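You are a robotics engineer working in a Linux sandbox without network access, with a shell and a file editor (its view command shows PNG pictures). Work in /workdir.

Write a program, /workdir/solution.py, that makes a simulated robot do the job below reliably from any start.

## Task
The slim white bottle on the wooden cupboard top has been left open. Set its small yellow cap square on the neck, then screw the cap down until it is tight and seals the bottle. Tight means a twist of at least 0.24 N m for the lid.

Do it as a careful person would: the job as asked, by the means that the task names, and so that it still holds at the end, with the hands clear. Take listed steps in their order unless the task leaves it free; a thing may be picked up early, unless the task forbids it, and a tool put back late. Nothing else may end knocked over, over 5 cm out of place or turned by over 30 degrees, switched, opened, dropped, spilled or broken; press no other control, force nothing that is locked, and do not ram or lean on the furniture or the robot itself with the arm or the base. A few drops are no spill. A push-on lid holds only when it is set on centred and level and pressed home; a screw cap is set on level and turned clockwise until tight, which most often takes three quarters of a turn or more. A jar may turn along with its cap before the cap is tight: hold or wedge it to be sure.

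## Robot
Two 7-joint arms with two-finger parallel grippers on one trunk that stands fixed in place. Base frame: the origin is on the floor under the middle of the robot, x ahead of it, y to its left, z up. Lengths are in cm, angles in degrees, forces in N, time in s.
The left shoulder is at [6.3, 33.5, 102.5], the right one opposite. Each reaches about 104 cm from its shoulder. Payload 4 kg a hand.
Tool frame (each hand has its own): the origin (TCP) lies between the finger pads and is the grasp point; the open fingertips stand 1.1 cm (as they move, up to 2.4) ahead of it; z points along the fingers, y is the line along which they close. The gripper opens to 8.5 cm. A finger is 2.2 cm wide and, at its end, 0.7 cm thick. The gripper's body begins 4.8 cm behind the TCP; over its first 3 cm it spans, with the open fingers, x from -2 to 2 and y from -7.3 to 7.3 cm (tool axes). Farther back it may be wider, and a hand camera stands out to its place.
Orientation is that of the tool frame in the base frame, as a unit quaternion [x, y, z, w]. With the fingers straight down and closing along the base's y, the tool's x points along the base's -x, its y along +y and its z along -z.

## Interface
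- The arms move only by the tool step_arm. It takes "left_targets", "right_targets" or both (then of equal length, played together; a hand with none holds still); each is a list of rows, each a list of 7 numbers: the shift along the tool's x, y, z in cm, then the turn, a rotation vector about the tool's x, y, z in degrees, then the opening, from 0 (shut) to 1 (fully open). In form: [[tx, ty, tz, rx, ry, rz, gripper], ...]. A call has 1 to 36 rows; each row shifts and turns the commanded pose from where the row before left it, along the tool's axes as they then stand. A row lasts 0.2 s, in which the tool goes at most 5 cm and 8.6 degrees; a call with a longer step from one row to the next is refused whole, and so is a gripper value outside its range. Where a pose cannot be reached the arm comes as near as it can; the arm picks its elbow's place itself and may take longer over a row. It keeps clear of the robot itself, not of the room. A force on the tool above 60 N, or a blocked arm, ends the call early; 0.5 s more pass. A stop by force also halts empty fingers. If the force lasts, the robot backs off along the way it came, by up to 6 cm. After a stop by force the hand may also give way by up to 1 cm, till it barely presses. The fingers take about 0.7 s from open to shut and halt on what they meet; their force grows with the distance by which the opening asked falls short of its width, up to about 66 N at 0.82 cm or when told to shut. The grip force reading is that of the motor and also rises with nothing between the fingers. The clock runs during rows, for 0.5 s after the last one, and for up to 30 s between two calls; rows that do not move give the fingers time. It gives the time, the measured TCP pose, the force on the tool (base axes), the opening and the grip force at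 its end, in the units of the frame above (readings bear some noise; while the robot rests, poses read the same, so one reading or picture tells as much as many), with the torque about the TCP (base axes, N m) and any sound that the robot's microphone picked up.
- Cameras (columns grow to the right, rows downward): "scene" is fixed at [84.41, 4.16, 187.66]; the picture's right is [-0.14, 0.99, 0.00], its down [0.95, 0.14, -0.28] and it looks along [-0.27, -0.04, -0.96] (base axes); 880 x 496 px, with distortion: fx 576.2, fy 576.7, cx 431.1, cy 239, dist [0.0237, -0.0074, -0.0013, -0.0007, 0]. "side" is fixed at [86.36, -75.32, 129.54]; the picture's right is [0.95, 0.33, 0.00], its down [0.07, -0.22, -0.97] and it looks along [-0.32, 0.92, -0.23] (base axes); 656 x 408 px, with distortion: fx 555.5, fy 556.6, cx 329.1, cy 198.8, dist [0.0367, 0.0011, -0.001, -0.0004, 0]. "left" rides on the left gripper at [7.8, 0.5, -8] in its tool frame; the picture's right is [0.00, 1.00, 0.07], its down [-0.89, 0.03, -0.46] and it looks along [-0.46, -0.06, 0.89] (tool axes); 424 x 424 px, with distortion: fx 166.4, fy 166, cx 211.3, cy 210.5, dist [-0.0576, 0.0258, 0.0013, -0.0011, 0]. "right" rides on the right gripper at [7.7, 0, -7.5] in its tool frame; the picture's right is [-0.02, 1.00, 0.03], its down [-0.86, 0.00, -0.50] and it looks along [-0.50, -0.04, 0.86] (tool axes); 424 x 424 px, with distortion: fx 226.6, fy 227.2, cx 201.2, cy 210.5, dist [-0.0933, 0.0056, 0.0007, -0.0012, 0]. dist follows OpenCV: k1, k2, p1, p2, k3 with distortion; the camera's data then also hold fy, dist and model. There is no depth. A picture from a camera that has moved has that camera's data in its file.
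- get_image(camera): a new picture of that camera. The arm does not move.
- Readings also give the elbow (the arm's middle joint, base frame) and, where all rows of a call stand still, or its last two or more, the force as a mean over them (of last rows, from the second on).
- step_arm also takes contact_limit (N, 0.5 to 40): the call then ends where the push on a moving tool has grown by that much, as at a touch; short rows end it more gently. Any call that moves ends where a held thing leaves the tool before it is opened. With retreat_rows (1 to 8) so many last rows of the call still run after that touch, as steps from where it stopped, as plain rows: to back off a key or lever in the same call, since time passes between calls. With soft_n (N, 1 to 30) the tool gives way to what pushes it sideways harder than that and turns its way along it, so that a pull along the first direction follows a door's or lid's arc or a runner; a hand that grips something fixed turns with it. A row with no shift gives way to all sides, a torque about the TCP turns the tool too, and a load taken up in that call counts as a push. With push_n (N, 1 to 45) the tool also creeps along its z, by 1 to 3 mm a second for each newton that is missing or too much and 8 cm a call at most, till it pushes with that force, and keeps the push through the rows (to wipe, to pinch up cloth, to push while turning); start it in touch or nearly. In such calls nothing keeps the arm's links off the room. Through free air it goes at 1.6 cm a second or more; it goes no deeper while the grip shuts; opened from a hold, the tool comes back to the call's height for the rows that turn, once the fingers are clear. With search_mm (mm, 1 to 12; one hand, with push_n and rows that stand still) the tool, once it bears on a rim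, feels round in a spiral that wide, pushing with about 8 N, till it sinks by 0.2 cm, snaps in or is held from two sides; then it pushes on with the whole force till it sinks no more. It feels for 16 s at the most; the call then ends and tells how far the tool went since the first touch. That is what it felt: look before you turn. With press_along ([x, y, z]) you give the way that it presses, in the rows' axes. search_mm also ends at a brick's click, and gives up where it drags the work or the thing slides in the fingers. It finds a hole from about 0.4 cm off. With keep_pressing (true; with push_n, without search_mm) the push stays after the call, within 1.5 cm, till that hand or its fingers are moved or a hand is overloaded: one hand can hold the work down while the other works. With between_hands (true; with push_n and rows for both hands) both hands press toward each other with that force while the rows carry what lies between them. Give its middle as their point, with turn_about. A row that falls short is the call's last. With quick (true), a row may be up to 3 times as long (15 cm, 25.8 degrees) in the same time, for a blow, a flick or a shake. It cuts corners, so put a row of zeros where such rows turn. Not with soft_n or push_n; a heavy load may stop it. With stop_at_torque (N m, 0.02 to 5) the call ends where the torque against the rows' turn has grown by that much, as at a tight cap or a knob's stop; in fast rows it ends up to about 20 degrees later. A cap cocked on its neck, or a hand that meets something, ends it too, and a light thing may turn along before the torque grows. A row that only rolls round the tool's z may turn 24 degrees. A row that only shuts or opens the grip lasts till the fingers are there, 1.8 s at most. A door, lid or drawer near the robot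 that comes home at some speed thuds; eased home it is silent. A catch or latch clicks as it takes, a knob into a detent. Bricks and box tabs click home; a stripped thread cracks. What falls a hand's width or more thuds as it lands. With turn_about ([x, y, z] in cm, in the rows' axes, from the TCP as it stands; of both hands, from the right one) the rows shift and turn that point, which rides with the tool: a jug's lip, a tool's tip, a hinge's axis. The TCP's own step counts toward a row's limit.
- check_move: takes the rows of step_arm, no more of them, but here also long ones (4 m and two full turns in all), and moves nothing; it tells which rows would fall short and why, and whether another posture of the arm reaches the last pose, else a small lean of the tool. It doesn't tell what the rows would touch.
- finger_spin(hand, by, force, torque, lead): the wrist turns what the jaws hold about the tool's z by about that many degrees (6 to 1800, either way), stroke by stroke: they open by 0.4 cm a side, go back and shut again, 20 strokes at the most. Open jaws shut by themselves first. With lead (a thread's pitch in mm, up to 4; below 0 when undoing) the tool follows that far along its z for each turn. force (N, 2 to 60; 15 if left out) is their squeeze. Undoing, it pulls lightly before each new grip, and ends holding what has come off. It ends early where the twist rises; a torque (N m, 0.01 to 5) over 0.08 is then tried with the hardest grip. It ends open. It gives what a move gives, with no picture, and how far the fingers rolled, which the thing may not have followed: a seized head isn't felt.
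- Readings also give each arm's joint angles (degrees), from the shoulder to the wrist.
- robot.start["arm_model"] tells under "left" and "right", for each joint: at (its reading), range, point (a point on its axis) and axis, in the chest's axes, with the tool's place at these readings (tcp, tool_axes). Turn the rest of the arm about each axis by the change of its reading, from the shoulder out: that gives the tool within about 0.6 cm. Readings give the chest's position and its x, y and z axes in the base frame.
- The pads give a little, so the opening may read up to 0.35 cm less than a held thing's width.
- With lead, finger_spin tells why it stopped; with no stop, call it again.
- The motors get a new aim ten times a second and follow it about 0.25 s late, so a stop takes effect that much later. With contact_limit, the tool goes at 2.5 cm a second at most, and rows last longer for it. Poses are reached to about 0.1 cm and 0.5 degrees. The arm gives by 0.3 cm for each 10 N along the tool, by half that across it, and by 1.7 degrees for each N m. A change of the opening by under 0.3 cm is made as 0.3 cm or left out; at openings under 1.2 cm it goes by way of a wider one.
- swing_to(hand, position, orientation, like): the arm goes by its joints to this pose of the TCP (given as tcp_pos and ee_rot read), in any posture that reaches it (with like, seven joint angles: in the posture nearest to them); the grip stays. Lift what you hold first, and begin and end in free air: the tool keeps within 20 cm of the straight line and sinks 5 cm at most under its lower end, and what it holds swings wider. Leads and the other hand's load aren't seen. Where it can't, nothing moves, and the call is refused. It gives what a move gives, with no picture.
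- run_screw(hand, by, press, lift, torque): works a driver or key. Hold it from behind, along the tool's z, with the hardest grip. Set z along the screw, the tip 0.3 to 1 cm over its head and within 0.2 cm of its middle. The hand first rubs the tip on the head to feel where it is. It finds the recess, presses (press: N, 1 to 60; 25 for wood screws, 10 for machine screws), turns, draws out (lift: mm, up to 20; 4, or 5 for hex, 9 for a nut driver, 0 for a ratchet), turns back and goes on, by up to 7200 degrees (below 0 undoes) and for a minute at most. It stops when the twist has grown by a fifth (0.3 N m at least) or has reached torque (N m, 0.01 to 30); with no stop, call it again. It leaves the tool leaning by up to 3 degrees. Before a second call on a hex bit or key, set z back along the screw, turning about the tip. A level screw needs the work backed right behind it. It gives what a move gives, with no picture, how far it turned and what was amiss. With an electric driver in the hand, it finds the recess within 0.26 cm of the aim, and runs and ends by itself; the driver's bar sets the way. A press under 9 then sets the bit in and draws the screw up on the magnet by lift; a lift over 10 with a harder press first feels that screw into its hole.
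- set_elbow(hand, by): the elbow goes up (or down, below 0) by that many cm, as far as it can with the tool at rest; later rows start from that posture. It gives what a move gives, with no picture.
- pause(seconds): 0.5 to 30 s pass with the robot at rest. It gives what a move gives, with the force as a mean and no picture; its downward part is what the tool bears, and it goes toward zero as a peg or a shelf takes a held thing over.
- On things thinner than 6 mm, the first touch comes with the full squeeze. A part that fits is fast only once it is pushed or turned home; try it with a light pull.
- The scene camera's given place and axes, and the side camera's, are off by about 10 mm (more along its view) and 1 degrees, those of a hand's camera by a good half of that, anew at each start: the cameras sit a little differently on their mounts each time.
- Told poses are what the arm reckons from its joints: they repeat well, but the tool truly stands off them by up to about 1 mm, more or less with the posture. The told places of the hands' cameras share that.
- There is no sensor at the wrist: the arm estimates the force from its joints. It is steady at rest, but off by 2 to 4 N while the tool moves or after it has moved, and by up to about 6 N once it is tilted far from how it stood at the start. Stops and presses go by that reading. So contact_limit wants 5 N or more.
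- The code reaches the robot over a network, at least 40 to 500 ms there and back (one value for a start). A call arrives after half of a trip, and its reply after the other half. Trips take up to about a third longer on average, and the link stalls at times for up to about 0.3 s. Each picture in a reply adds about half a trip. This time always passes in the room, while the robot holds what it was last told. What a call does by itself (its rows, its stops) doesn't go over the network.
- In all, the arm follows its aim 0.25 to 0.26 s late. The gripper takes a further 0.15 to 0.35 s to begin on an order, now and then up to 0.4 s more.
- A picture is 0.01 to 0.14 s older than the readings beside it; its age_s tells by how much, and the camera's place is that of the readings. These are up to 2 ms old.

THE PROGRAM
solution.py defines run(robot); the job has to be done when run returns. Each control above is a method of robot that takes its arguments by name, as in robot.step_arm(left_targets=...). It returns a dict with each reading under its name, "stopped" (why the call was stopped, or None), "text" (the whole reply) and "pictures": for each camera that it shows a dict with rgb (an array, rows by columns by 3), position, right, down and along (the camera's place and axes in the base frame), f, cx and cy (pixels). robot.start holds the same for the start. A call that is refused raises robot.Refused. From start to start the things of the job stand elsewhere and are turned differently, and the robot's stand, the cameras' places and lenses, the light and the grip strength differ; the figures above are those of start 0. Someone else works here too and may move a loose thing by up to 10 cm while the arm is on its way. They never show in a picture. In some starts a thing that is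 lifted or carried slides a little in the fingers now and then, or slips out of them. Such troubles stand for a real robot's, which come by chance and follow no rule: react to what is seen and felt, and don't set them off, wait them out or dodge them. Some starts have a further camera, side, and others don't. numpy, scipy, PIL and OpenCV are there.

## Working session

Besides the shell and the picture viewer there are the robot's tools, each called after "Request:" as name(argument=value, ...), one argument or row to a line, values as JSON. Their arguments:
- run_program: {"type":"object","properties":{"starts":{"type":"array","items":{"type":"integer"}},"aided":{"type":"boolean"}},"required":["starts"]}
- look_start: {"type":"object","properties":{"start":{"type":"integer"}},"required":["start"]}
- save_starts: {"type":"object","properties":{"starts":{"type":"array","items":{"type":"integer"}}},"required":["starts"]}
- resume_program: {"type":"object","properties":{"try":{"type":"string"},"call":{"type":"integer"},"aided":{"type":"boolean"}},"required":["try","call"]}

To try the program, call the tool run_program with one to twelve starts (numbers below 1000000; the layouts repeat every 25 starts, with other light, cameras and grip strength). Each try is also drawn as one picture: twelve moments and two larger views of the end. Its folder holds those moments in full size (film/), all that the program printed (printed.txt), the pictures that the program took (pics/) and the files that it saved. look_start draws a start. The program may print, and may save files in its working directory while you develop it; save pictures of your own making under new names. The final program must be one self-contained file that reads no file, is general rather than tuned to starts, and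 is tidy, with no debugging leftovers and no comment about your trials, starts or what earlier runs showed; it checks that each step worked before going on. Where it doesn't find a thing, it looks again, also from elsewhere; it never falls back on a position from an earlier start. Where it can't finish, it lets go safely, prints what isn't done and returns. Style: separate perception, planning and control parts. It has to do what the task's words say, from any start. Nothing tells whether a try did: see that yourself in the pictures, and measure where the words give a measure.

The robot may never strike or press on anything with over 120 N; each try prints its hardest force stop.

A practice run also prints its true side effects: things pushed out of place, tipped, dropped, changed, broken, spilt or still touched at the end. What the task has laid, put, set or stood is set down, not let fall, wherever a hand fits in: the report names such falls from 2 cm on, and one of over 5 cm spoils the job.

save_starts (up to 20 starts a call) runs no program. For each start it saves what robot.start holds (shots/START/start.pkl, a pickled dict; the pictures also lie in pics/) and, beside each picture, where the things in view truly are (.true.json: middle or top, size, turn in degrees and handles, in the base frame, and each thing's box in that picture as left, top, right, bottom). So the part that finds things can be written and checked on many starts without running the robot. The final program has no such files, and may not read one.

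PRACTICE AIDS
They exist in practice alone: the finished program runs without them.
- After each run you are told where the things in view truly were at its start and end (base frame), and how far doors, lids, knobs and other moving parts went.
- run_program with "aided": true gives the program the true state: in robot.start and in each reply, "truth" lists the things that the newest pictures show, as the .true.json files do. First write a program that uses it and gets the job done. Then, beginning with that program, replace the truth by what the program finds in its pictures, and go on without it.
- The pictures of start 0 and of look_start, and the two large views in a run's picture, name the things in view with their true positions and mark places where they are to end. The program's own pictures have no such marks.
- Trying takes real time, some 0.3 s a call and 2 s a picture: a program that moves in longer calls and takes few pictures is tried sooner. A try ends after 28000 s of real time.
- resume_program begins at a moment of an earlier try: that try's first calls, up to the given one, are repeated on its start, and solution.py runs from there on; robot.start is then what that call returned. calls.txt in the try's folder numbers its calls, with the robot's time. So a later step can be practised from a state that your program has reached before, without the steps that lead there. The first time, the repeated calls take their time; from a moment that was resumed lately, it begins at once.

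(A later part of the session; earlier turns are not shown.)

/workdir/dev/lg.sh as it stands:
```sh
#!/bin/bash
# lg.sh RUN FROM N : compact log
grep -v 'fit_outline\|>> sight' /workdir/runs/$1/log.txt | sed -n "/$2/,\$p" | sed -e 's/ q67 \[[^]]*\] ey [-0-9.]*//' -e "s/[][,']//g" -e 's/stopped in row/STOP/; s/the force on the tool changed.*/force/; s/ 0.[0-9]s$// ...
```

Request:
run_program(
  starts=[88,89,90,91,92,93,94,95,96,97,98,99],
)

```text
start 88: the program ran to its end; ended at 249 s after 115 calls; force stops 0; side effects: none; picture: runs/055_start88/film.png
truly, at the start (base frame, cm): micellar water bottle middle [92.3, 4.5, 97.9], turned 141.0 degrees; teaspoon middle [61.1, -27.3, 92.0], turned 174.0 degrees; lid middle [67.9, -0.4, 92.2], turned 129.0 degrees; mug middle [65.8, -36.6, 96.0], turned -107.0 degrees
truly, at the end (base frame, cm): micellar water bottle middle [92.3, 4.5, 97.9], turned 140.0 degrees; lid middle [92.3, 4.5, 104.0], turned -132.0 degrees; scent diffuser mist key middle [78.4, 34.1, 95.0], slid to -0.0 (shut 0.0, open 0.2); scent diffuser lid middle [86.6, 37.1, 104.1], turned to -0.0 degrees (shut 0.0, open 80.0); scent diffuser middle [84.8, 37.1, 96.5], turned -90.0 degrees; teaspoon middle [61.1, -27.3, 92.0], turned 174.0 degrees; lid middle [102.6, 14.4, 98.7], turned -120.0 degrees; mug middle [65.8, -36.6, 96.0], turned -107.0 degrees; lid middle [103.3, 21.0, 98.7], turned -59.0 degrees; oil dropper bottle middle [102.6, 14.4, 95.3], turned -120.0 degrees; camomile box middle [97.4, 18.8, 146.3], turned -93.0 degrees
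truly, parts that move: scent diffuser mist key slides from 0 (shut) to 2 (open) mm: -0 at the start, -0 to -0 on the way, -0 at the end; scent diffuser lid turns from 0 (shut) to 80 (open) degrees: -0 at the start, -0 to -0 on the way, -0 at the end
The cap is tight: 0.52 N m after 272 degrees.
Done: the bottle stands closed in its place.

start 89: the program ran to its end; ended at 221 s after 113 calls; force stops 0; side effects: none; picture: runs/055_start89/film.png
truly, at the start (base frame, cm): micellar water bottle middle [68.2, -1.0, 98.0], turned 8.0 degrees; teaspoon middle [54.1, -35.3, 92.1], turned -174.0 degrees; lid middle [76.1, 10.7, 98.8], turned -120.0 degrees
truly, at the end (base frame, cm): micellar water bottle middle [68.1, -1.0, 98.0], turned 6.0 degrees; lid middle [68.1, -1.0, 104.1], turned 140.0 degrees; lid middle [76.1, 10.7, 98.8], turned -120.0 degrees; lid middle [77.8, 5.2, 98.8], turned -125.0 degrees; oil dropper bottle middle [76.1, 10.7, 95.4], turned -120.0 degrees; oil dropper bottle middle [77.8, 5.2, 95.4], turned -125.0 degrees; scent diffuser mist key middle [82.7, 24.1, 95.1], slid to -0.0 (shut 0.0, open 0.2); scent diffuser lid middle [91.1, 26.2, 104.2], turned to -0.0 degrees (shut 0.0, open 80.0); scent diffuser middle [89.4, 26.4, 96.6], turned -96.0 degrees; teaspoon middle [54.1, -35.3, 92.1], turned -174.0 degrees
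truly, parts that move: scent diffuser mist key slides from 0 (shut) to 2 (open) mm: -0 at the start, -0 to -0 on the way, -0 at the end; scent diffuser lid turns from 0 (shut) to 80 (open) degrees: -0 at the start, -0 to -0 on the way, -0 at the end
The cap is tight: 0.56 N m after 274 degrees.
Done: the bottle stands closed in its place.

start 90: the program ran to its end; ended at 217 s after 117 calls; force stops 0; side effects: none; picture: runs/055_start90/film.png
truly, at the start (base frame, cm): micellar water bottle middle [84.3, 4.1, 98.4], turned 20.0 degrees; teaspoon middle [66.4, -18.1, 92.5], turned 157.0 degrees; mug middle [66.6, -38.1, 96.5], turned -54.0 degrees
truly, at the end (base frame, cm): micellar water bottle middle [84.3, 4.1, 98.4], turned 20.0 degrees; lid middle [84.3, 4.1, 104.5], turned 165.0 degrees; scent diffuser mist key middle [73.8, 43.3, 95.5], slid to -0.0 (shut 0.0, open 0.2); teaspoon middle [66.4, -18.1, 92.5], turned 157.0 degrees; scent diffuser lid middle [81.6, 47.2, 104.6], turned to -0.0 degrees (shut 0.0, open 80.0); mint tea box middle [96.2, 18.6, 144.3], turned 2.0 degrees; scent diffuser middle [79.8, 47.0, 97.0], turned -83.0 degrees; lid middle [101.2, 26.3, 99.2], turned -111.0 degrees; mug middle [66.6, -38.1, 96.5], turned -54.0 degrees; lid middle [99.8, 33.0, 99.2], turned -68.0 degrees; oil dropper bottle middle [101.2, 26.3, 95.8], turned -111.0 degrees
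truly, parts that move: scent diffuser mist key slides from 0 (shut) to 2 (open) mm: -0 at the start, -0 to -0 on the way, -0 at the end; scent diffuser lid turns from 0 (shut) to 80 (open) degrees: -0 at the start, -0 to -0 on the way, -0 at the end; kettle lid turns from 0 (shut) to 82 (open) degrees: -0 at the start, -0 to -0 on the way, -0 at the end
The cap is tight: 0.51 N m after 271 degrees.
Done: the bottle stands closed in its place.

start 91: the program ran to its end; ended at 259 s after 133 calls; force stops 0; side effects: none; picture: runs/055_start91/film.png
truly, at the start (base frame, cm): micellar water bottle middle [78.2, 10.3, 97.2], turned 29.0 degrees; teaspoon middle [67.8, -22.3, 91.3], turned -165.0 degrees; mug middle [62.0, -34.8, 95.3], turned -146.0 degrees
truly, at the end (base frame, cm): micellar water bottle middle [78.2, 10.3, 97.2], turned 30.0 degrees; lid middle [78.2, 10.3, 103.3], turned -145.0 degrees; lid middle [93.5, 12.9, 98.0], turned -49.0 degrees; lid middle [93.8, 19.4, 98.0], turned -103.0 degrees; scent diffuser mist key middle [77.5, 38.5, 94.3], slid to -0.0 (shut 0.0, open 0.2); oil dropper bottle middle [93.5, 12.9, 94.6], turned -49.0 degrees; scent diffuser lid middle [85.4, 42.2, 103.4], turned to -0.0 degrees (shut 0.0, open 80.0); oil dropper bottle middle [93.8, 19.4, 94.6], turned -103.0 degrees; teaspoon middle [67.8, -22.3, 91.3], turned -165.0 degrees; scent diffuser middle [83.6, 42.0, 95.8], turned -85.0 degrees; mug middle [62.0, -34.8, 95.3], turned -146.0 degrees
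truly, parts that move: scent diffuser mist key slides from 0 (shut) to 2 (open) mm: -0 at the start, -0 to -0 on the way, -0 at the end; scent diffuser lid turns from 0 (shut) to 80 (open) degrees: -0 at the start, -0 to -0 on the way, -0 at the end; kettle lid turns from 0 (shut) to 82 (open) degrees: -0 at the start, -0 to -0 on the way, -0 at the end; kettle switch turns from 0 (shut) to 14 (open) degrees: 0 at the start, 0 to 0 on the way, 0 at the end
The cap is tight: 0.52 N m after 271 degrees.
Done: the bottle stands closed in its place.

start 92: the program ran to its end; ended at 215 s after 106 calls; force stops 0; side effects: none; picture: runs/055_start92/film.png
truly, at the start (base frame, cm): micellar water bottle middle [81.1, 9.2, 97.6], turned -48.0 degrees; teaspoon middle [57.8, -28.1, 91.7], turned 133.0 degrees; lid middle [63.9, -5.0, 91.9], turned 102.0 degrees; mug middle [54.2, -39.4, 95.7], turned -63.0 degrees
truly, at the end (base frame, cm): micellar water bottle middle [81.0, 9.4, 97.6], turned -47.0 degrees; lid middle [81.0, 9.4, 103.7], turned -170.0 degrees; scent diffuser mist key middle [77.7, 34.0, 94.7], slid to -0.0 (shut 0.0, open 0.2); scent diffuser lid middle [85.9, 37.0, 103.8], turned to -0.0 degrees (shut 0.0, open 80.0); scent diffuser middle [84.1, 37.0, 96.2], turned -90.0 degrees; teaspoon middle [57.8, -28.1, 91.7], turned 133.0 degrees; lid middle [100.8, 14.0, 98.4], turned -65.0 degrees; mug middle [54.2, -39.4, 95.7], turned -63.0 degrees; lid middle [102.1, 19.5, 98.4], turned -80.0 degrees; oil dropper bottle middle [100.8, 14.0, 95.0], turned -65.0 degrees; camomile box middle [96.7, 18.7, 146.0], turned -93.0 degrees; mint tea box middle [97.0, 6.9, 146.0], turned -95.0 degrees; scent diffuser plug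 middle [104.6, 28.0, 102.5], turned -90.0 degrees; oil dropper bottle middle [102.1, 19.5, 95.0], turned -80.0 degrees
truly, parts that move: scent diffuser mist key slides from 0 (shut) to 2 (open) mm: -0 at the start, -0 to -0 on the way, -0 at the end; scent diffuser lid turns from 0 (shut) to 80 (open) degrees: -0 at the start, -0 to -0 on the way, -0 at the end; kettle lid turns from 0 (shut) to 82 (open) degrees: -0 at the start, -0 to -0 on the way, -0 at the end
The cap is tight: 0.52 N m after 272 degrees.
Done: the bottle stands closed in its place.

start 93: the program ran to its end; ended at 204 s after 97 calls; force stops 0; side effects: none; picture: runs/055_start93/film.png
truly, at the start (base frame, cm): micellar water bottle middle [54.3, 6.0, 97.6], turned 16.0 degrees; air conditioner control warmer key middle [14.4, 53.0, 128.0], slid to -0.0 (shut 0.0, open 0.2); teaspoon middle [65.7, -29.8, 91.7], turned 176.0 degrees; air conditioner control cooler key middle [10.8, 53.2, 128.0], slid to -0.0 (shut 0.0, open 0.2); mug middle [63.5, -39.7, 95.7], turned -102.0 degrees; air conditioner control power key middle [7.2, 53.3, 128.0], slid to -0.0 (shut 0.0, open 0.2)
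truly, at the end (base frame, cm): micellar water bottle middle [54.3, 6.0, 97.6], turned 18.0 degrees; lid middle [54.3, 6.0, 103.7], turned -178.0 degrees; lid middle [90.0, 14.8, 98.4], turned -80.0 degrees; lid middle [89.6, 9.2, 98.4], turned -87.0 degrees; scent diffuser mist key middle [81.8, 28.6, 94.7], slid to -0.0 (shut 0.0, open 0.2); scent diffuser lid middle [90.1, 31.3, 103.8], turned to -0.0 degrees (shut 0.0, open 80.0); oil dropper bottle middle [90.0, 14.8, 95.0], turned -80.0 degrees; oil dropper bottle middle [89.6, 9.2, 95.0], turned -87.0 degrees; scent diffuser middle [88.3, 31.4, 96.2], turned -92.0 degrees; teaspoon middle [65.7, -29.8, 91.7], turned 176.0 degrees; mug middle [63.5, -39.7, 95.7], turned -102.0 degrees
truly, parts that move: air conditioner control warmer key slides from 0 (shut) to 2 (open) mm: -0 at the start, -0 to -0 on the way, -0 at the end; air conditioner control cooler key slides from 0 (shut) to 2 (open) mm: -0 at the start, -0 to -0 on the way, -0 at the end; air conditioner control power key slides from 0 (shut) to 2 (open) mm: -0 at the start, -0 to -0 on the way, -0 at the end; scent diffuser mist key slides from 0 (shut) to 2 (open) mm: -0 at the start, -0 to -0 on the way, -0 at the end; scent diffuser lid turns from 0 (shut) to 80 (open) degrees: -0 at the start, -0 to -0 on the way, -0 at the end
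The cap is tight: 0.48 N m after 272 degrees.
Done: the bottle stands closed in its place.

start 94: the program ran to its end; ended at 206 s after 119 calls; force stops 0; side effects: none; picture: runs/055_start94/film.png
truly, at the start (base frame, cm): micellar water bottle middle [63.5, 8.9, 98.5], turned -19.0 degrees; air conditioner control warmer key middle [9.0, 56.0, 128.8], slid to -0.0 (shut 0.0, open 0.2)
truly, at the end (base frame, cm): micellar water bottle middle [63.6, 8.7, 98.5], turned -28.0 degrees; lid middle [63.6, 8.7, 104.6], turned -159.0 degrees; lid middle [87.5, 24.0, 99.3], turned -42.0 degrees; lid middle [86.1, 29.3, 99.3], turned -45.0 degrees; oil dropper bottle middle [87.5, 24.0, 95.8], turned -42.0 degrees; oil dropper bottle middle [86.1, 29.3, 95.8], turned -45.0 degrees; scent diffuser mist key middle [79.4, 42.2, 95.5], slid to -0.0 (shut 0.0, open 0.2); scent diffuser lid middle [87.2, 46.2, 104.6], turned to -0.0 degrees (shut 0.0, open 80.0); teaspoon middle [73.1, -20.4, 92.5], turned -157.0 degrees; scent diffuser middle [85.4, 45.9, 97.0], turned -83.0 degrees; mug middle [76.2, -29.1, 96.6], turned -129.0 degrees
truly, parts that move: air conditioner control warmer key slides from 0 (shut) to 2 (open) mm: -0 at the start, -0 to -0 on the way, -0 at the end; scent diffuser mist key slides from 0 (shut) to 2 (open) mm: -0 at the start, -0 to -0 on the way, -0 at the end; scent diffuser lid turns from 0 (shut) to 80 (open) degrees: -0 at the start, -0 to -0 on the way, -0 at the end
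The cap is tight: 0.53 N m after 274 degrees.
Done: the bottle stands closed in its place.

start 95: the program ran to its end; ended at 192 s after 113 calls; force stops 0; side effects: none; picture: runs/055_start95/film.png
truly, at the start (base frame, cm): micellar water bottle middle [59.5, 5.4, 98.1], turned -90.0 degrees; teaspoon middle [58.8, -27.2, 92.2], turned -176.0 degrees; mug middle [64.4, -37.1, 96.2], turned -89.0 degrees; lid middle [69.2, 4.6, 92.4], turned 148.0 degrees; scent diffuser mist key middle [75.9, 39.7, 95.2], slid to -0.0 (shut 0.0, open 0.2)
truly, at the end (base frame, cm): micellar water bottle middle [59.7, 5.3, 98.1], turned -91.0 degrees; lid middle [59.7, 5.3, 104.2], turned -138.0 degrees; lid middle [89.0, 21.4, 98.9], turned -116.0 degrees; lid middle [86.9, 26.5, 98.9], turned -90.0 degrees; oil dropper bottle middle [89.0, 21.4, 95.5], turned -116.0 degrees; oil dropper bottle middle [86.9, 26.5, 95.5], turned -90.0 degrees; scent diffuser mist key middle [75.9, 39.7, 95.2], slid to -0.0 (shut 0.0, open 0.2); scent diffuser lid middle [83.8, 43.4, 104.3], turned to -0.0 degrees (shut 0.0, open 80.0); teaspoon middle [58.8, -27.2, 92.2], turned -176.0 degrees; scent diffuser middle [82.1, 43.2, 96.7], turned -85.0 degrees; mug middle [64.4, -37.1, 96.2], turned -89.0 degrees; mint tea box middle [97.4, 14.3, 146.5], turned -90.0 degrees
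truly, parts that move: scent diffuser mist key slides from 0 (shut) to 2 (open) mm: -0 at the start, -0 to -0 on the way, -0 at the end; scent diffuser lid turns from 0 (shut) to 80 (open) degrees: -0 at the start, -0 to -0 on the way, -0 at the end; kettle lid turns from 0 (shut) to 82 (open) degrees: -0 at the start, -0 to -0 on the way, -0 at the end
The cap is tight: 0.45 N m after 273 degrees.
Done: the bottle stands closed in its place.

start 96: the program ran to its end; ended at 205 s after 109 calls; force stops 0; side effects: none; picture: runs/055_start96/film.png
truly, at the start (base frame, cm): micellar water bottle middle [72.4, 7.3, 97.4], turned 63.0 degrees; mug middle [65.5, -21.2, 95.5], turned -140.0 degrees
truly, at the end (base frame, cm): micellar water bottle middle [72.4, 7.3, 97.4], turned 64.0 degrees; lid middle [72.4, 7.3, 103.5], turned -152.0 degrees; teaspoon middle [72.7, -12.7, 91.4], turned 175.0 degrees; lid middle [93.0, 29.5, 98.2], turned -45.0 degrees; mug middle [65.5, -21.2, 95.5], turned -140.0 degrees; oil dropper bottle middle [93.0, 29.5, 94.7], turned -45.0 degrees; lid middle [94.0, 35.4, 98.2], turned -104.0 degrees; oil dropper bottle middle [94.0, 35.4, 94.7], turned -104.0 degrees
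truly, parts that move: kettle lid turns from 0 (shut) to 82 (open) degrees: -0 at the start, -0 to -0 on the way, -0 at the end; scent diffuser mist key slides from 0 (shut) to 2 (open) mm: -0 at the start, -0 to -0 on the way, -0 at the end
The cap is tight: 0.41 N m after 272 degrees.
Done: the bottle stands closed in its place.

start 97: the program ran to its end; ended at 191 s after 113 calls; force stops 0; side effects: none; picture: runs/055_start97/film.png
truly, at the start (base frame, cm): micellar water bottle middle [68.0, 2.8, 97.2], turned 152.0 degrees; teaspoon middle [55.6, -33.3, 91.2], turned -160.0 degrees; mug middle [51.4, -45.6, 95.3], turned -143.0 degrees; lid middle [67.1, -7.0, 91.4], turned 32.0 degrees
truly, at the end (base frame, cm): micellar water bottle middle [68.1, 2.8, 97.2], turned 152.0 degrees; lid middle [68.1, 2.8, 103.3], turned 120.0 degrees; lid middle [80.1, 13.7, 98.0], turned -64.0 degrees; lid middle [79.3, 7.3, 98.0], turned -111.0 degrees; oil dropper bottle middle [80.1, 13.7, 94.5], turned -64.0 degrees; oil dropper bottle middle [79.3, 7.3, 94.5], turned -111.0 degrees; scent diffuser mist key middle [81.1, 27.1, 94.2], slid to -0.0 (shut 0.0, open 0.2); scent diffuser lid middle [89.5, 29.5, 103.3], turned to -0.0 degrees (shut 0.0, open 80.0); scent diffuser middle [87.8, 29.6, 95.7], turned -94.0 degrees; teaspoon middle [55.6, -33.3, 91.2], turned -160.0 degrees
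truly, parts that move: scent diffuser mist key slides from 0 (shut) to 2 (open) mm: -0 at the start, -0 to -0 on the way, -0 at the end; scent diffuser lid turns from 0 (shut) to 80 (open) degrees: -0 at the start, -0 to -0 on the way, -0 at the end; kettle lid turns from 0 (shut) to 82 (open) degrees: -0 at the start, -0 to -0 on the way, -0 at the end
The cap is tight: 0.52 N m after 272 degrees.
Done: the bottle stands closed in its place.

start 98: the program ran to its end; ended at 242 s after 152 calls; force stops 0; side effects: none; picture: runs/055_start98/film.png
truly, at the start (base frame, cm): micellar water bottle middle [88.6, 8.2, 97.6], turned -89.0 degrees; teaspoon middle [58.6, -25.2, 91.6], turned 150.0 degrees; mug middle [55.4, -36.5, 95.7], turned -120.0 degrees
truly, at the end (base frame, cm): micellar water bottle middle [88.5, 8.2, 97.6], turned -91.0 degrees; lid middle [88.5, 8.2, 103.7], turned -145.0 degrees; scent diffuser mist key middle [83.9, 34.4, 94.6], slid to -0.0 (shut 0.0, open 0.2); teaspoon middle [58.6, -25.2, 91.6], turned 150.0 degrees; scent diffuser lid middle [92.2, 37.0, 103.7], turned to -0.0 degrees (shut 0.0, open 80.0); mug middle [55.4, -36.5, 95.7], turned -120.0 degrees; scent diffuser middle [90.5, 37.1, 96.1], turned -93.0 degrees
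truly, parts that move: scent diffuser mist key slides from 0 (shut) to 2 (open) mm: -0 at the start, -0 to -0 on the way, -0 at the end; scent diffuser lid turns from 0 (shut) to 80 (open) degrees: -0 at the start, -0 to -0 on the way, -0 at the end
The cap is tight: 0.43 N m after 269 degrees.
Done: the bottle stands closed in its place.

start 99: the program ran to its end; ended at 181 s after 105 calls; force stops 0; side effects: none; picture: runs/055_start99/film.png
truly, at the start (base frame, cm): micellar water bottle middle [63.4, 2.3, 97.9], turned 6.0 degrees; teaspoon middle [60.5, -22.7, 91.9], turned 153.0 degrees; mug middle [61.4, -33.4, 96.0], turned -81.0 degrees
truly, at the end (base frame, cm): micellar water bottle middle [63.3, 2.2, 97.9], turned 0.0 degrees; lid middle [63.3, 2.2, 104.0], turned 153.0 degrees; lid middle [75.8, 21.2, 98.7], turned -93.0 degrees; lid middle [75.7, 27.2, 98.7], turned -78.0 degrees; oil dropper bottle middle [75.8, 21.2, 95.2], turned -93.0 degrees; oil dropper bottle middle [75.7, 27.2, 95.2], turned -78.0 degrees; scent diffuser mist key middle [77.4, 40.0, 94.9], slid to -0.0 (shut 0.0, open 0.2); teaspoon middle [60.5, -22.7, 91.9], turned 153.0 degrees; scent diffuser lid middle [85.3, 43.9, 104.0], turned to -0.0 degrees (shut 0.0, open 80.0); mug middle [61.4, -33.4, 96.0], turned -81.0 degrees; scent diffuser middle [83.5, 43.7, 96.4], turned -84.0 degrees; mint tea box middle [99.5, 15.1, 143.5], turned -89.0 degrees
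truly, parts that move: scent diffuser mist key slides from 0 (shut) to 2 (open) mm: -0 at the start, -0 to -0 on the way, -0 at the end; scent diffuser lid turns from 0 (shut) to 80 (open) degrees: -0 at the start, -0 to -0 on the way, -0 at the end
The cap is tight: 0.45 N m after 275 degrees.
Done: the bottle stands closed in its place.
```

```bash
cd /workdir && sed -n '70,140p' runs/055_start98/calls.txt | cut -c1-170; cat runs/055_start98/printed.txt
```

```text
70 117.3 s step_arm
71 119.6 s step_arm
72 122.7 s step_arm
73 125.8 s step_arm
74 128.8 s step_arm
75 131.8 s step_arm
76 133.7 s step_arm
77 135.3 s step_arm
78 136.2 s step_arm
79 137.0 s step_arm
80 137.9 s step_arm
81 138.8 s step_arm
82 139.7 s step_arm
83 140.5 s step_arm
84 141.3 s step_arm
85 142.2 s step_arm
86 143.0 s step_arm
87 143.8 s step_arm
88 144.7 s step_arm
89 145.8 s step_arm
90 146.6 s step_arm
91 147.5 s step_arm
92 148.3 s step_arm
93 149.1 s step_arm
94 150.0 s step_arm
95 150.8 s step_arm
96 151.7 s step_arm
97 152.5 s step_arm
98 153.3 s step_arm
99 154.2 s step_arm
100 155.1 s step_arm
101 155.9 s step_arm
102 156.8 s step_arm
103 158.6 s step_arm
104 159.7 s step_arm
105 163.8 s step_arm
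106 164.9 s step_arm
107 165.1 s get_image
108 165.3 s get_image
109 166.6 s step_arm
110 169.0 s step_arm
111 172.1 s step_arm
112 175.1 s step_arm
113 178.2 s step_arm
114 180.1 s step_arm
115 181.9 s step_arm
116 182.8 s step_arm
117 183.6 s step_arm
118 184.4 s step_arm
119 185.3 s step_arm
120 186.2 s step_arm
121 187.1 s step_arm
122 187.9 s step_arm
123 188.8 s step_arm
124 189.7 s step_arm
125 190.5 s step_arm
126 191.4 s step_arm
127 192.2 s step_arm
128 193.1 s step_arm
129 193.9 s step_arm
130 194.8 s step_arm
131 196.7 s step_arm
132 198.1 s step_arm
133 203.3 s step_arm
134 205.0 s step_arm
135 209.1 s step_arm
136 209.2 s get_image
137 214.4 s step_arm
138 214.6 s get_image
139 219.7 s step_arm
140 219.8 s get_image
The cap is tight: 0.43 N m after 269 degrees.
Done: the bottle stands closed in its place.
```

```bash
cd /workdir && for r in 052_start241 052_start129 052_start238; do echo "== $r"; dev/lg.sh $r '>> screw_cap' 200 | grep -o 'tw [-0-9.]*\|>> tighten\|>> grip_seated_cap' | tr '\n' ' ' | sed 's/tw //g'; echo; done
```

```text
== 052_start241
>> grip_seated_cap 0.12 0.13 0.13 0.19 0.19 0.17 >> tighten 0.11 0.12 0.11 0.10 0.11 0.08 0.08 0.10 0.09 0.09 0.11 0.09 0.06 0.12 0.11 0.09 0.11 0.09 0.09 0.07 0.08 0.12 0.15 0.16 0.14 >> grip_seated_cap -0.01 0.05 >> tighten 0.45 0.00 
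== 052_start129
>> grip_seated_cap -0.03 0.01 0.07 0.03 0.10 0.16 >> tighten -0.04 0.05 0.01 0.03 0.01 -0.02 0.03 0.05 0.01 0.02 0.03 0.03 -0.00 0.01 -0.06 -0.04 -0.05 -0.06 -0.00 0.02 0.02 -0.02 -0.01 0.03 0.03 >> grip_seated_cap 0.01 >> tighten 0.14 0.53 -0.08 
== 052_start238
>> grip_seated_cap 0.04 0.07 0.04 0.16 >> tighten 0.06 0.05 0.06 0.08 0.10 0.06 0.04 0.08 0.07 0.05 0.06 0.05 0.04 0.02 0.07 0.10 0.05 0.03 0.07 0.05 0.04 0.01 -0.04 -0.02 -0.07 >> grip_seated_cap 0.04 0.07 0.13 >> tighten 0.12 0.49 -0.00 
```

Request:
run_program(
  starts=[1013,5238,20871,77760,104729,250004,333336,481507,600019,712342,858585,999998],
)

```text
start 1013: the program ran to its end; ended at 262 s after 143 calls; force stops 0; side effects: none; picture: runs/056_start1013/film.png
truly, at the start (base frame, cm): micellar water bottle middle [92.3, 4.5, 97.9], turned 141.0 degrees; teaspoon middle [61.1, -27.3, 92.0], turned 174.0 degrees; lid middle [67.9, -0.4, 92.2], turned 129.0 degrees; mug middle [65.8, -36.6, 96.0], turned -107.0 degrees
truly, at the end (base frame, cm): micellar water bottle middle [92.2, 4.5, 97.9], turned 139.0 degrees; lid middle [92.2, 4.5, 104.0], turned -152.0 degrees; scent diffuser mist key middle [78.4, 34.1, 95.0], slid to -0.0 (shut 0.0, open 0.2); scent diffuser lid middle [86.6, 37.1, 104.1], turned to -0.0 degrees (shut 0.0, open 80.0); scent diffuser middle [84.8, 37.1, 96.5], turned -90.0 degrees; teaspoon middle [61.1, -27.3, 92.0], turned 174.0 degrees; lid middle [102.6, 14.4, 98.7], turned -120.0 degrees; mug middle [65.8, -36.6, 96.0], turned -107.0 degrees; lid middle [103.3, 21.0, 98.7], turned -59.0 degrees; oil dropper bottle middle [102.6, 14.4, 95.3], turned -120.0 degrees; camomile box middle [97.4, 18.8, 146.3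], turned -93.0 degrees
truly, parts that move: scent diffuser mist key slides from 0 (shut) to 2 (open) mm: -0 at the start, -0 to -0 on the way, -0 at the end; scent diffuser lid turns from 0 (shut) to 80 (open) degrees: -0 at the start, -0 to -0 on the way, -0 at the end
Trying again: a held thing left the fingers
The cap is tight: 0.46 N m after 277 degrees.
Done: the bottle stands closed in its place.

start 5238: the program ran to its end; ended at 235 s after 123 calls; force stops 0; side effects: none; picture: runs/056_start5238/film.png
truly, at the start (base frame, cm): micellar water bottle middle [92.3, 4.5, 97.9], turned 141.0 degrees; teaspoon middle [61.1, -27.3, 92.0], turned 174.0 degrees; lid middle [67.9, -0.4, 92.2], turned 129.0 degrees
truly, at the end (base frame, cm): micellar water bottle middle [92.4, 4.4, 97.9], turned 139.0 degrees; lid middle [92.4, 4.4, 104.0], turned -132.0 degrees; scent diffuser mist key middle [78.4, 34.1, 95.0], slid to -0.0 (shut 0.0, open 0.2); scent diffuser lid middle [86.6, 37.1, 104.1], turned to -0.0 degrees (shut 0.0, open 80.0); scent diffuser middle [84.8, 37.1, 96.5], turned -90.0 degrees; teaspoon middle [61.1, -27.3, 92.0], turned 174.0 degrees; lid middle [102.6, 14.4, 98.7], turned -120.0 degrees; mug middle [65.8, -36.6, 96.0], turned -107.0 degrees; lid middle [103.3, 21.0, 98.7], turned -59.0 degrees; oil dropper bottle middle [102.6, 14.4, 95.3], turned -120.0 degrees; camomile box middle [97.4, 18.8, 146.3], turned -93.0 degrees
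truly, parts that move: scent diffuser mist key slides from 0 (shut) to 2 (open) mm: -0 at the start, -0 to -0 on the way, -0 at the end; scent diffuser lid turns from 0 (shut) to 80 (open) degrees: -0 at the start, -0 to -0 on the way, -0 at the end
The cap is tight: 0.55 N m after 273 degrees.
Done: the bottle stands closed in its place.

start 20871: the program ran to its end; ended at 217 s after 119 calls; force stops 0; side effects: none; picture: runs/056_start20871/film.png
truly, at the start (base frame, cm): micellar water bottle middle [72.4, 7.3, 97.4], turned 63.0 degrees; mug middle [65.5, -21.2, 95.5], turned -140.0 degrees; teaspoon middle [72.7, -12.7, 91.4], turned 175.0 degrees
truly, at the end (base frame, cm): micellar water bottle middle [72.5, 7.3, 97.4], turned 67.0 degrees; lid middle [72.5, 7.3, 103.5], turned -153.0 degrees; teaspoon middle [72.7, -12.7, 91.4], turned 175.0 degrees; lid middle [93.0, 29.5, 98.2], turned -45.0 degrees; mug middle [65.5, -21.2, 95.5], turned -140.0 degrees; oil dropper bottle middle [93.0, 29.5, 94.7], turned -45.0 degrees; lid middle [94.0, 35.4, 98.2], turned -104.0 degrees; oil dropper bottle middle [94.0, 35.4, 94.7], turned -104.0 degrees
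truly, parts that move: kettle lid turns from 0 (shut) to 82 (open) degrees: -0 at the start, -0 to -0 on the way, -0 at the end; scent diffuser mist key slides from 0 (shut) to 2 (open) mm: -0 at the start, -0 to -0 on the way, -0 at the end
The cap is tight: 0.53 N m after 271 degrees.
Done: the bottle stands closed in its place.

start 77760: the program ran to its end; ended at 246 s after 114 calls; force stops 0; side effects: none; picture: runs/056_start77760/film.png
truly, at the start (base frame, cm): micellar water bottle middle [77.8, 10.6, 97.4], turned -45.0 degrees; teaspoon middle [56.9, -28.3, 91.4], turned -162.0 degrees; lid middle [71.1, -1.5, 91.6], turned 41.0 degrees; air conditioner control warmer key middle [17.6, 59.3, 127.7], slid to -0.0 (shut 0.0, open 0.2)
truly, at the end (base frame, cm): micellar water bottle middle [77.9, 10.6, 97.4], turned -47.0 degrees; lid middle [77.9, 10.6, 103.5], turned 132.0 degrees; lid middle [87.2, 19.2, 98.2], turned -139.0 degrees; lid middle [88.1, 12.5, 98.2], turned -117.0 degrees; oil dropper bottle middle [87.2, 19.2, 94.7], turned -139.0 degrees; oil dropper bottle middle [88.1, 12.5, 94.7], turned -117.0 degrees; scent diffuser mist key middle [84.3, 33.0, 94.4], slid to -0.0 (shut 0.0, open 0.2); scent diffuser lid middle [92.6, 35.5, 103.5], turned to -0.0 degrees (shut 0.0, open 80.0); teaspoon middle [56.9, -28.3, 91.4], turned -162.0 degrees; scent diffuser middle [90.9, 35.6, 95.9], turned -94.0 degrees
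truly, parts that move: air conditioner control warmer key slides from 0 (shut) to 2 (open) mm: -0 at the start, -0 to -0 on the way, -0 at the end; scent diffuser mist key slides from 0 (shut) to 2 (open) mm: -0 at the start, -0 to -0 on the way, -0 at the end; scent diffuser lid turns from 0 (shut) to 80 (open) degrees: -0 at the start, -0 to -0 on the way, -0 at the end; kettle lid turns from 0 (shut) to 82 (open) degrees: -0 at the start, -0 to -0 on the way, -0 at the end
The cap is tight: 0.37 N m after 273 degrees.
Done: the bottle stands closed in its place.

start 104729: the program ran to its end; ended at 192 s after 112 calls; force stops 0; side effects: none; picture: runs/056_start104729/film.png
truly, at the start (base frame, cm): micellar water bottle middle [71.8, -2.4, 98.2], turned -174.0 degrees; mug middle [64.3, -42.1, 96.3], turned -53.0 degrees; teaspoon middle [71.3, -28.8, 92.3], turned -178.0 degrees; lid middle [70.1, -9.2, 92.5], turned 43.0 degrees; air conditioner control warmer key middle [14.3, 51.1, 128.6], slid to -0.0 (shut 0.0, open 0.2)
truly, at the end (base frame, cm): micellar water bottle middle [71.9, -2.4, 98.2], turned -178.0 degrees; lid middle [71.9, -2.4, 104.3], turned 130.0 degrees; lid middle [90.1, 17.7, 99.0], turned -31.0 degrees; lid middle [91.1, 10.9, 99.0], turned -113.0 degrees; scent diffuser mist key middle [83.1, 30.7, 95.3], slid to -0.0 (shut 0.0, open 0.2); oil dropper bottle middle [90.1, 17.7, 95.6], turned -31.0 degrees; oil dropper bottle middle [91.1, 10.9, 95.6], turned -113.0 degrees; scent diffuser lid middle [91.2, 33.9, 104.4], turned to -0.0 degrees (shut 0.0, open 80.0); scent diffuser middle [89.4, 33.9, 96.8], turned -89.0 degrees; teaspoon middle [71.3, -28.8, 92.3], turned -178.0 degrees
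truly, parts that move: air conditioner control warmer key slides from 0 (shut) to 2 (open) mm: -0 at the start, -0 to -0 on the way, -0 at the end; scent diffuser mist key slides from 0 (shut) to 2 (open) mm: -0 at the start, -0 to -0 on the way, -0 at the end; scent diffuser lid turns from 0 (shut) to 80 (open) degrees: -0 at the start, -0 to -0 on the way, -0 at the end
The cap is tight: 0.57 N m after 273 degrees.
Done: the bottle stands closed in its place.

start 250004: the program ran to its end; ended at 200 s after 111 calls; force stops 0; side effects: none; picture: runs/056_start250004/film.png
truly, at the start (base frame, cm): micellar water bottle middle [71.8, -2.4, 98.2], turned -174.0 degrees; lid middle [70.1, -9.2, 92.5], turned 43.0 degrees; teaspoon middle [71.3, -28.8, 92.3], turned -178.0 degrees; mug middle [64.3, -42.1, 96.3], turned -53.0 degrees
truly, at the end (base frame, cm): micellar water bottle middle [71.8, -2.4, 98.2], turned -178.0 degrees; lid middle [71.8, -2.4, 104.3], turned 129.0 degrees; lid middle [90.1, 17.7, 99.0], turned -31.0 degrees; lid middle [91.1, 10.9, 99.0], turned -113.0 degrees; scent diffuser mist key middle [83.1, 30.7, 95.3], slid to -0.0 (shut 0.0, open 0.2); oil dropper bottle middle [90.1, 17.7, 95.6], turned -31.0 degrees; oil dropper bottle middle [91.1, 10.9, 95.6], turned -113.0 degrees; scent diffuser lid middle [91.2, 33.9, 104.4], turned to -0.0 degrees (shut 0.0, open 80.0); scent diffuser middle [89.4, 33.9, 96.8], turned -89.0 degrees; teaspoon middle [71.3, -28.8, 92.3], turned -178.0 degrees
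truly, parts that move: scent diffuser mist key slides from 0 (shut) to 2 (open) mm: -0 at the start, -0 to -0 on the way, -0 at the end; scent diffuser lid turns from 0 (shut) to 80 (open) degrees: -0 at the start, -0 to -0 on the way, -0 at the end
The cap is tight: 0.49 N m after 275 degrees.
Done: the bottle stands closed in its place.

start 333336: the program ran to its end; ended at 215 s after 103 calls; force stops 0; side effects: none; picture: runs/056_start333336/film.png
truly, at the start (base frame, cm): micellar water bottle middle [87.5, -18.7, 97.5], turned 22.0 degrees; mug middle [59.4, -49.0, 95.6], turned -104.0 degrees; teaspoon middle [65.3, -39.8, 91.6], turned 146.0 degrees; lid middle [70.7, -20.7, 91.8], turned 74.0 degrees
truly, at the end (base frame, cm): micellar water bottle middle [87.5, -18.6, 97.5], turned 21.0 degrees; scent diffuser mist key middle [87.3, 21.1, 94.6], slid to -0.0 (shut 0.0, open 0.2); scent diffuser lid middle [95.6, 23.6, 103.7], turned to -0.0 degrees (shut 0.0, open 80.0); lid middle [96.1, 6.4, 98.3], turned -64.0 degrees; lid middle [94.8, 0.7, 98.3], turned -48.0 degrees; scent diffuser middle [93.9, 23.7, 96.1], turned -93.0 degrees; oil dropper bottle middle [96.1, 6.4, 94.9], turned -64.0 degrees; oil dropper bottle middle [94.8, 0.7, 94.9], turned -48.0 degrees; lid middle [87.5, -18.6, 103.6], turned 175.0 degrees
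truly, parts that move: scent diffuser mist key slides from 0 (shut) to 2 (open) mm: -0 at the start, -0 to -0 on the way, -0 at the end; scent diffuser lid turns from 0 (shut) to 80 (open) degrees: -0 at the start, -0 to -0 on the way, -0 at the end
The cap is tight: 0.47 N m after 274 degrees.
Done: the bottle stands closed in its place.

start 481507: the program ran to its end; ended at 202 s after 104 calls; force stops 0; side effects: none; picture: runs/056_start481507/film.png
truly, at the start (base frame, cm): micellar water bottle middle [86.0, -21.0, 96.9], turned 83.0 degrees; teaspoon middle [62.1, -42.7, 91.0], turned -179.0 degrees
truly, at the end (base frame, cm): micellar water bottle middle [86.0, -20.9, 96.9], turned 84.0 degrees; scent diffuser mist key middle [86.2, 17.4, 94.0], slid to -0.0 (shut 0.0, open 0.2); scent diffuser lid middle [94.7, 19.7, 103.1], turned to -0.0 degrees (shut 0.0, open 80.0); scent diffuser middle [92.9, 19.8, 95.5], turned -95.0 degrees; lid middle [86.0, -20.9, 103.0], turned 144.0 degrees
truly, parts that move: scent diffuser mist key slides from 0 (shut) to 2 (open) mm: -0 at the start, -0 to -0 on the way, -0 at the end; scent diffuser lid turns from 0 (shut) to 80 (open) degrees: -0 at the start, -0 to -0 on the way, -0 at the end
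The cap is tight: 0.48 N m after 273 degrees.
Done: the bottle stands closed in its place.

start 600019: the program ran to its end; ended at 224 s after 113 calls; force stops 0; side effects: none; picture: runs/056_start600019/film.png
truly, at the start (base frame, cm): micellar water bottle middle [63.5, 8.9, 98.5], turned -19.0 degrees; air conditioner control warmer key middle [9.0, 56.0, 128.8], slid to -0.0 (shut 0.0, open 0.2)
truly, at the end (base frame, cm): micellar water bottle middle [63.5, 8.8, 98.5], turned -20.0 degrees; lid middle [63.5, 8.8, 104.6], turned -158.0 degrees; lid middle [87.5, 24.0, 99.3], turned -42.0 degrees; lid middle [86.0, 29.3, 99.3], turned -45.0 degrees; oil dropper bottle middle [87.5, 24.0, 95.8], turned -42.0 degrees; oil dropper bottle middle [86.0, 29.3, 95.8], turned -45.0 degrees; scent diffuser mist key middle [79.4, 42.2, 95.5], slid to -0.0 (shut 0.0, open 0.2); scent diffuser lid middle [87.1, 46.2, 104.6], turned to -0.0 degrees (shut 0.0, open 80.0); teaspoon middle [73.1, -20.4, 92.5], turned -157.0 degrees; scent diffuser middle [85.4, 46.0, 97.0], turned -83.0 degrees; mug middle [76.3, -29.1, 96.6], turned -129.0 degrees
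truly, parts that move: air conditioner control warmer key slides from 0 (shut) to 2 (open) mm: -0 at the start, -0 to -0 on the way, -0 at the end; scent diffuser mist key slides from 0 (shut) to 2 (open) mm: -0 at the start, -0 to -0 on the way, -0 at the end; scent diffuser lid turns from 0 (shut) to 80 (open) degrees: -0 at the start, -0 to -0 on the way, -0 at the end
The cap is tight: 0.55 N m after 273 degrees.
Done: the bottle stands closed in its place.

start 712342: the program ran to its end; ended at 187 s after 107 calls; force stops 0; side effects: none; picture: runs/056_start712342/film.png
truly, at the start (base frame, cm): micellar water bottle middle [81.1, 9.2, 97.6], turned -49.0 degrees; teaspoon middle [57.8, -28.2, 91.7], turned 133.0 degrees; lid middle [63.9, -5.0, 91.9], turned 102.0 degrees; mug middle [54.2, -39.4, 95.7], turned -63.0 degrees; scent diffuser mist key middle [77.7, 34.0, 94.7], slid to -0.0 (shut 0.0, open 0.2)
truly, at the end (base frame, cm): micellar water bottle middle [81.2, 9.2, 97.6], turned -47.0 degrees; lid middle [81.2, 9.2, 103.7], turned -161.0 degrees; scent diffuser mist key middle [77.7, 34.0, 94.7], slid to -0.0 (shut 0.0, open 0.2); scent diffuser lid middle [85.9, 37.0, 103.8], turned to -0.0 degrees (shut 0.0, open 80.0); scent diffuser middle [84.2, 37.0, 96.2], turned -90.0 degrees; teaspoon middle [57.8, -28.2, 91.7], turned 133.0 degrees; lid middle [100.8, 13.9, 98.4], turned -65.0 degrees; mug middle [54.2, -39.4, 95.7], turned -63.0 degrees; lid middle [102.1, 19.5, 98.4], turned -80.0 degrees; oil dropper bottle middle [100.8, 13.9, 95.0], turned -65.0 degrees; camomile box middle [96.7, 18.7, 146.0], turned -93.0 degrees; mint tea box middle [97.0, 6.9, 146.0], turned -95.0 degrees; scent diffuser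 plug middle [104.7, 27.9, 102.5], turned -90.0 degrees; oil dropper bottle middle [102.1, 19.5, 95.0], turned -80.0 degrees
truly, parts that move: scent diffuser mist key slides from 0 (shut) to 2 (open) mm: -0 at the start, -0 to -0 on the way, -0 at the end; scent diffuser lid turns from 0 (shut) to 80 (open) degrees: -0 at the start, -0 to -0 on the way, -0 at the end; kettle lid turns from 0 (shut) to 82 (open) degrees: -0 at the start, -0 to -0 on the way, -0 at the end
The cap is tight: 0.48 N m after 274 degrees.
Done: the bottle stands closed in its place.

start 858585: the program ran to its end; ended at 194 s after 111 calls; force stops 0; side effects: none; picture: runs/056_start858585/film.png
truly, at the start (base frame, cm): micellar water bottle middle [77.8, 10.6, 97.4], turned -45.0 degrees; teaspoon middle [56.9, -28.3, 91.4], turned -162.0 degrees; lid middle [71.1, -1.5, 91.6], turned 41.0 degrees
truly, at the end (base frame, cm): micellar water bottle middle [76.4, 11.5, 97.4], turned -47.0 degrees; lid middle [76.4, 11.5, 103.5], turned 134.0 degrees; lid middle [87.2, 19.2, 98.2], turned -139.0 degrees; lid middle [88.1, 12.5, 98.2], turned -117.0 degrees; oil dropper bottle middle [87.2, 19.2, 94.7], turned -139.0 degrees; oil dropper bottle middle [88.1, 12.5, 94.7], turned -117.0 degrees; scent diffuser mist key middle [84.3, 33.0, 94.4], slid to -0.0 (shut 0.0, open 0.2); scent diffuser lid middle [92.6, 35.5, 103.5], turned to -0.0 degrees (shut 0.0, open 80.0); teaspoon middle [56.9, -28.3, 91.4], turned -162.0 degrees; scent diffuser middle [90.9, 35.6, 95.9], turned -94.0 degrees
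truly, parts that move: scent diffuser mist key slides from 0 (shut) to 2 (open) mm: -0 at the start, -0 to -0 on the way, -0 at the end; scent diffuser lid turns from 0 (shut) to 80 (open) degrees: -0 at the start, -0 to -0 on the way, -0 at the end; kettle lid turns from 0 (shut) to 82 (open) degrees: -0 at the start, -0 to -0 on the way, -0 at the end
The cap is tight: 0.45 N m after 272 degrees.
Done: the bottle stands closed in its place.

start 999998: the program ran to its end; ended at 217 s after 113 calls; force stops 0; side effects: none; picture: runs/056_start999998/film.png
truly, at the start (base frame, cm): micellar water bottle middle [88.6, 8.2, 97.6], turned -89.0 degrees; teaspoon middle [58.6, -25.2, 91.6], turned 150.0 degrees; mug middle [55.4, -36.5, 95.7], turned -120.0 degrees; lid middle [77.3, -9.1, 91.8], turned 101.0 degrees
truly, at the end (base frame, cm): micellar water bottle middle [88.6, 8.2, 97.6], turned -101.0 degrees; lid middle [88.6, 8.2, 103.7], turned -152.0 degrees; scent diffuser mist key middle [83.9, 34.4, 94.6], slid to -0.0 (shut 0.0, open 0.2); scent diffuser lid middle [92.2, 36.9, 103.7], turned to -0.0 degrees (shut 0.0, open 80.0); teaspoon middle [58.6, -25.2, 91.6], turned 150.0 degrees; mug middle [55.4, -36.5, 95.7], turned -120.0 degrees; scent diffuser middle [90.5, 37.0, 96.1], turned -93.0 degrees
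truly, parts that move: scent diffuser mist key slides from 0 (shut) to 2 (open) mm: -0 at the start, -0 to -0 on the way, -0 at the end; scent diffuser lid turns from 0 (shut) to 80 (open) degrees: -0 at the start, -0 to -0 on the way, -0 at the end
The cap is tight: 0.45 N m after 273 degrees.
Done: the bottle stands closed in its place.
```

View /workdir/runs/056_start1013/film.png

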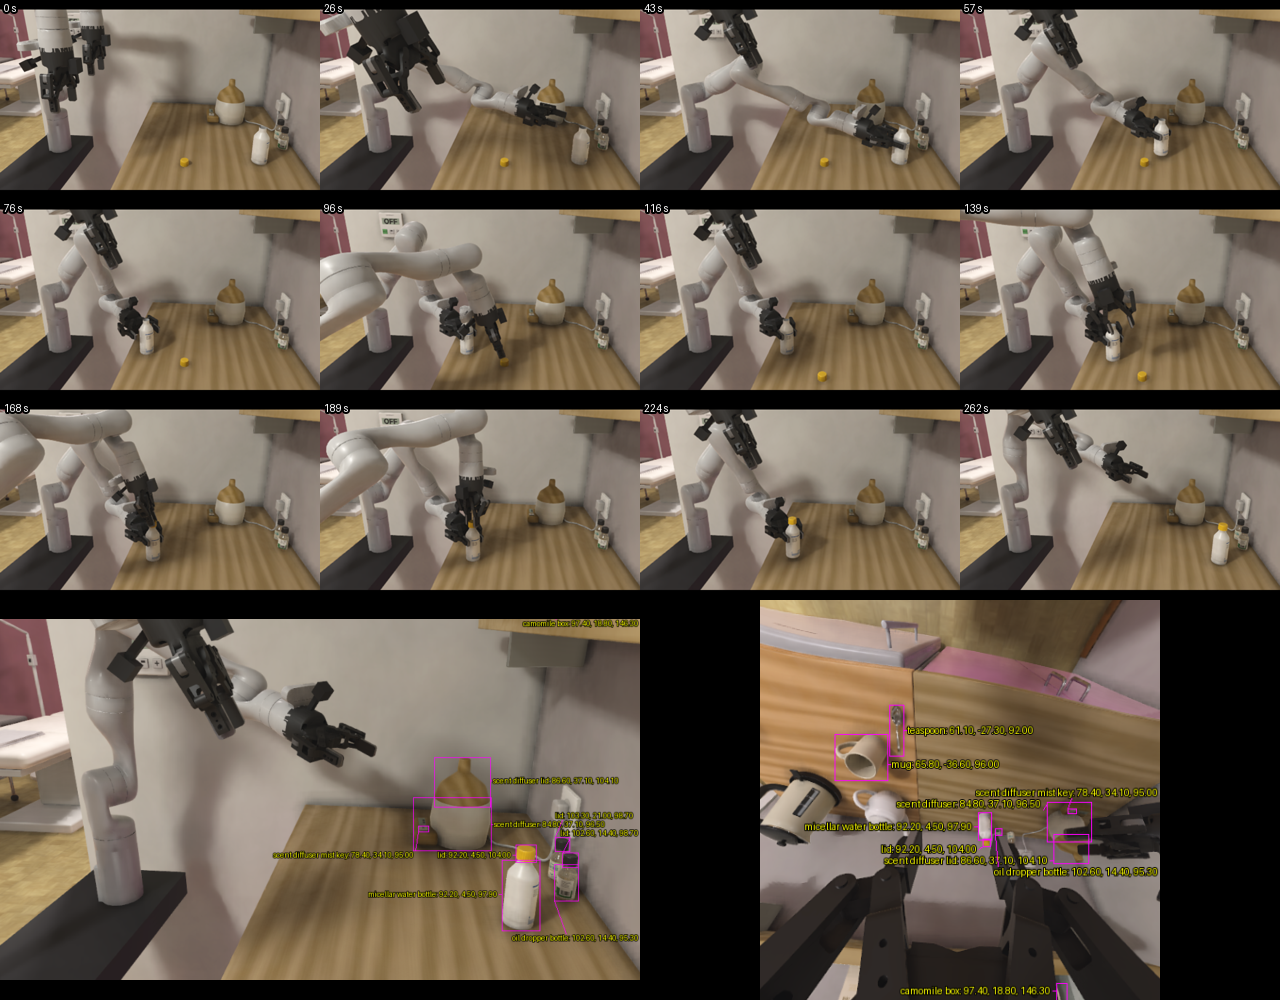

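```bash
cd /workdir && cmp solution.py runs/056_start1013/solution.py && echo same; tail -24 runs/056_start858585/calls.txt | tr '\n' ';'; echo; ls runs/056_start858585/pics | grep png | tail -9; ls runs/056_start1013/pics | grep png | tr '\n' ' '; python3 - <<'E'
import glob
from PIL import Image
f=sorted(glob.glob('/workdir/runs/056_start858585/pics/*_left.png'))[-6:]
g=sorted(glob.glob('/workdir/runs/056_start1013/pics/*_right.png'))
print(f); print(len(g))
g=g[10:22]
im=Image.new('RGB',(6*260,3*260))
for i,p in enumerate(f+g): im.paste(Image.open(p).convert('RGB').resize((260,260)),((i%6)*260,(i//6)*260))
im.save('/workdir/dev/last_check.png'); print([x[-13:] for x in g])
E
```

```text
same
88 147.5 s step_arm;89 149.5 s step_arm;90 151.1 s step_arm;91 151.9 s step_arm;92 153.7 s step_arm;93 154.9 s step_arm;94 162.9 s step_arm;95 164.5 s step_arm;96 168.3 s step_arm;97 168.3 s get_image;98 173.4 s step_arm;99 173.5 s get_image;100 178.5 s step_arm;101 181.3 s step_arm;102 181.4 s get_image;103 184.6 s step_arm;104 184.6 s get_image;105 185.9 s step_arm;106 187.7 s step_arm;107 189.7 s step_arm;108 192.0 s step_arm;109 193.6 s step_arm;110 193.7 s get_image;111 193.8 s get_image;
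085_right.png
092_left.png
093_right.png
119_left.png
122_left.png
125_left.png
128_left.png
134_left.png
135_right.png
000_left.png 000_right.png 000_scene.png 000_side.png 001_right.png 003_right.png 004_left.png 007_left.png 008_left.png 010_right.png 012_right.png 016_left.png 019_left.png 021_left.png 024_left.png 031_left.png 034_right.png 039_left.png 042_left.png 045_left.png 049_left.png 052_left.png 058_right.png 060_right.png 062_right.png 066_right.png 068_right.png 074_right.png 083_left.png 085_right.png 091_left.png 093_left.png 099_right.png 102_right.png 104_right.png 108_right.png 110_right.png 115_right.png 119_left.png 120_right.png 127_left.png 128_right.png 155_left.png 157_left.png 160_left.png 163_left.png 165_left.png 172_left.png 173_right.png ['/workdir/runs/056_start858585/pics/092_left.png', '/workdir/runs/056_start858585/pics/119_left.png', '/workdir/runs/056_start858585/pics/122_left.png', '/workdir/runs/056_start858585/pics/125_left.png', '/workdir/runs/056_start858585/pics/128_left.png', '/workdir/runs/056_start858585/pics/134_left.png']
22
['068_right.png', '074_right.png', '085_right.png', '099_right.png', '102_right.png', '104_right.png', '108_right.png', '110_right.png', '115_right.png', '120_right.png', '128_right.png', '173_right.png']
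```

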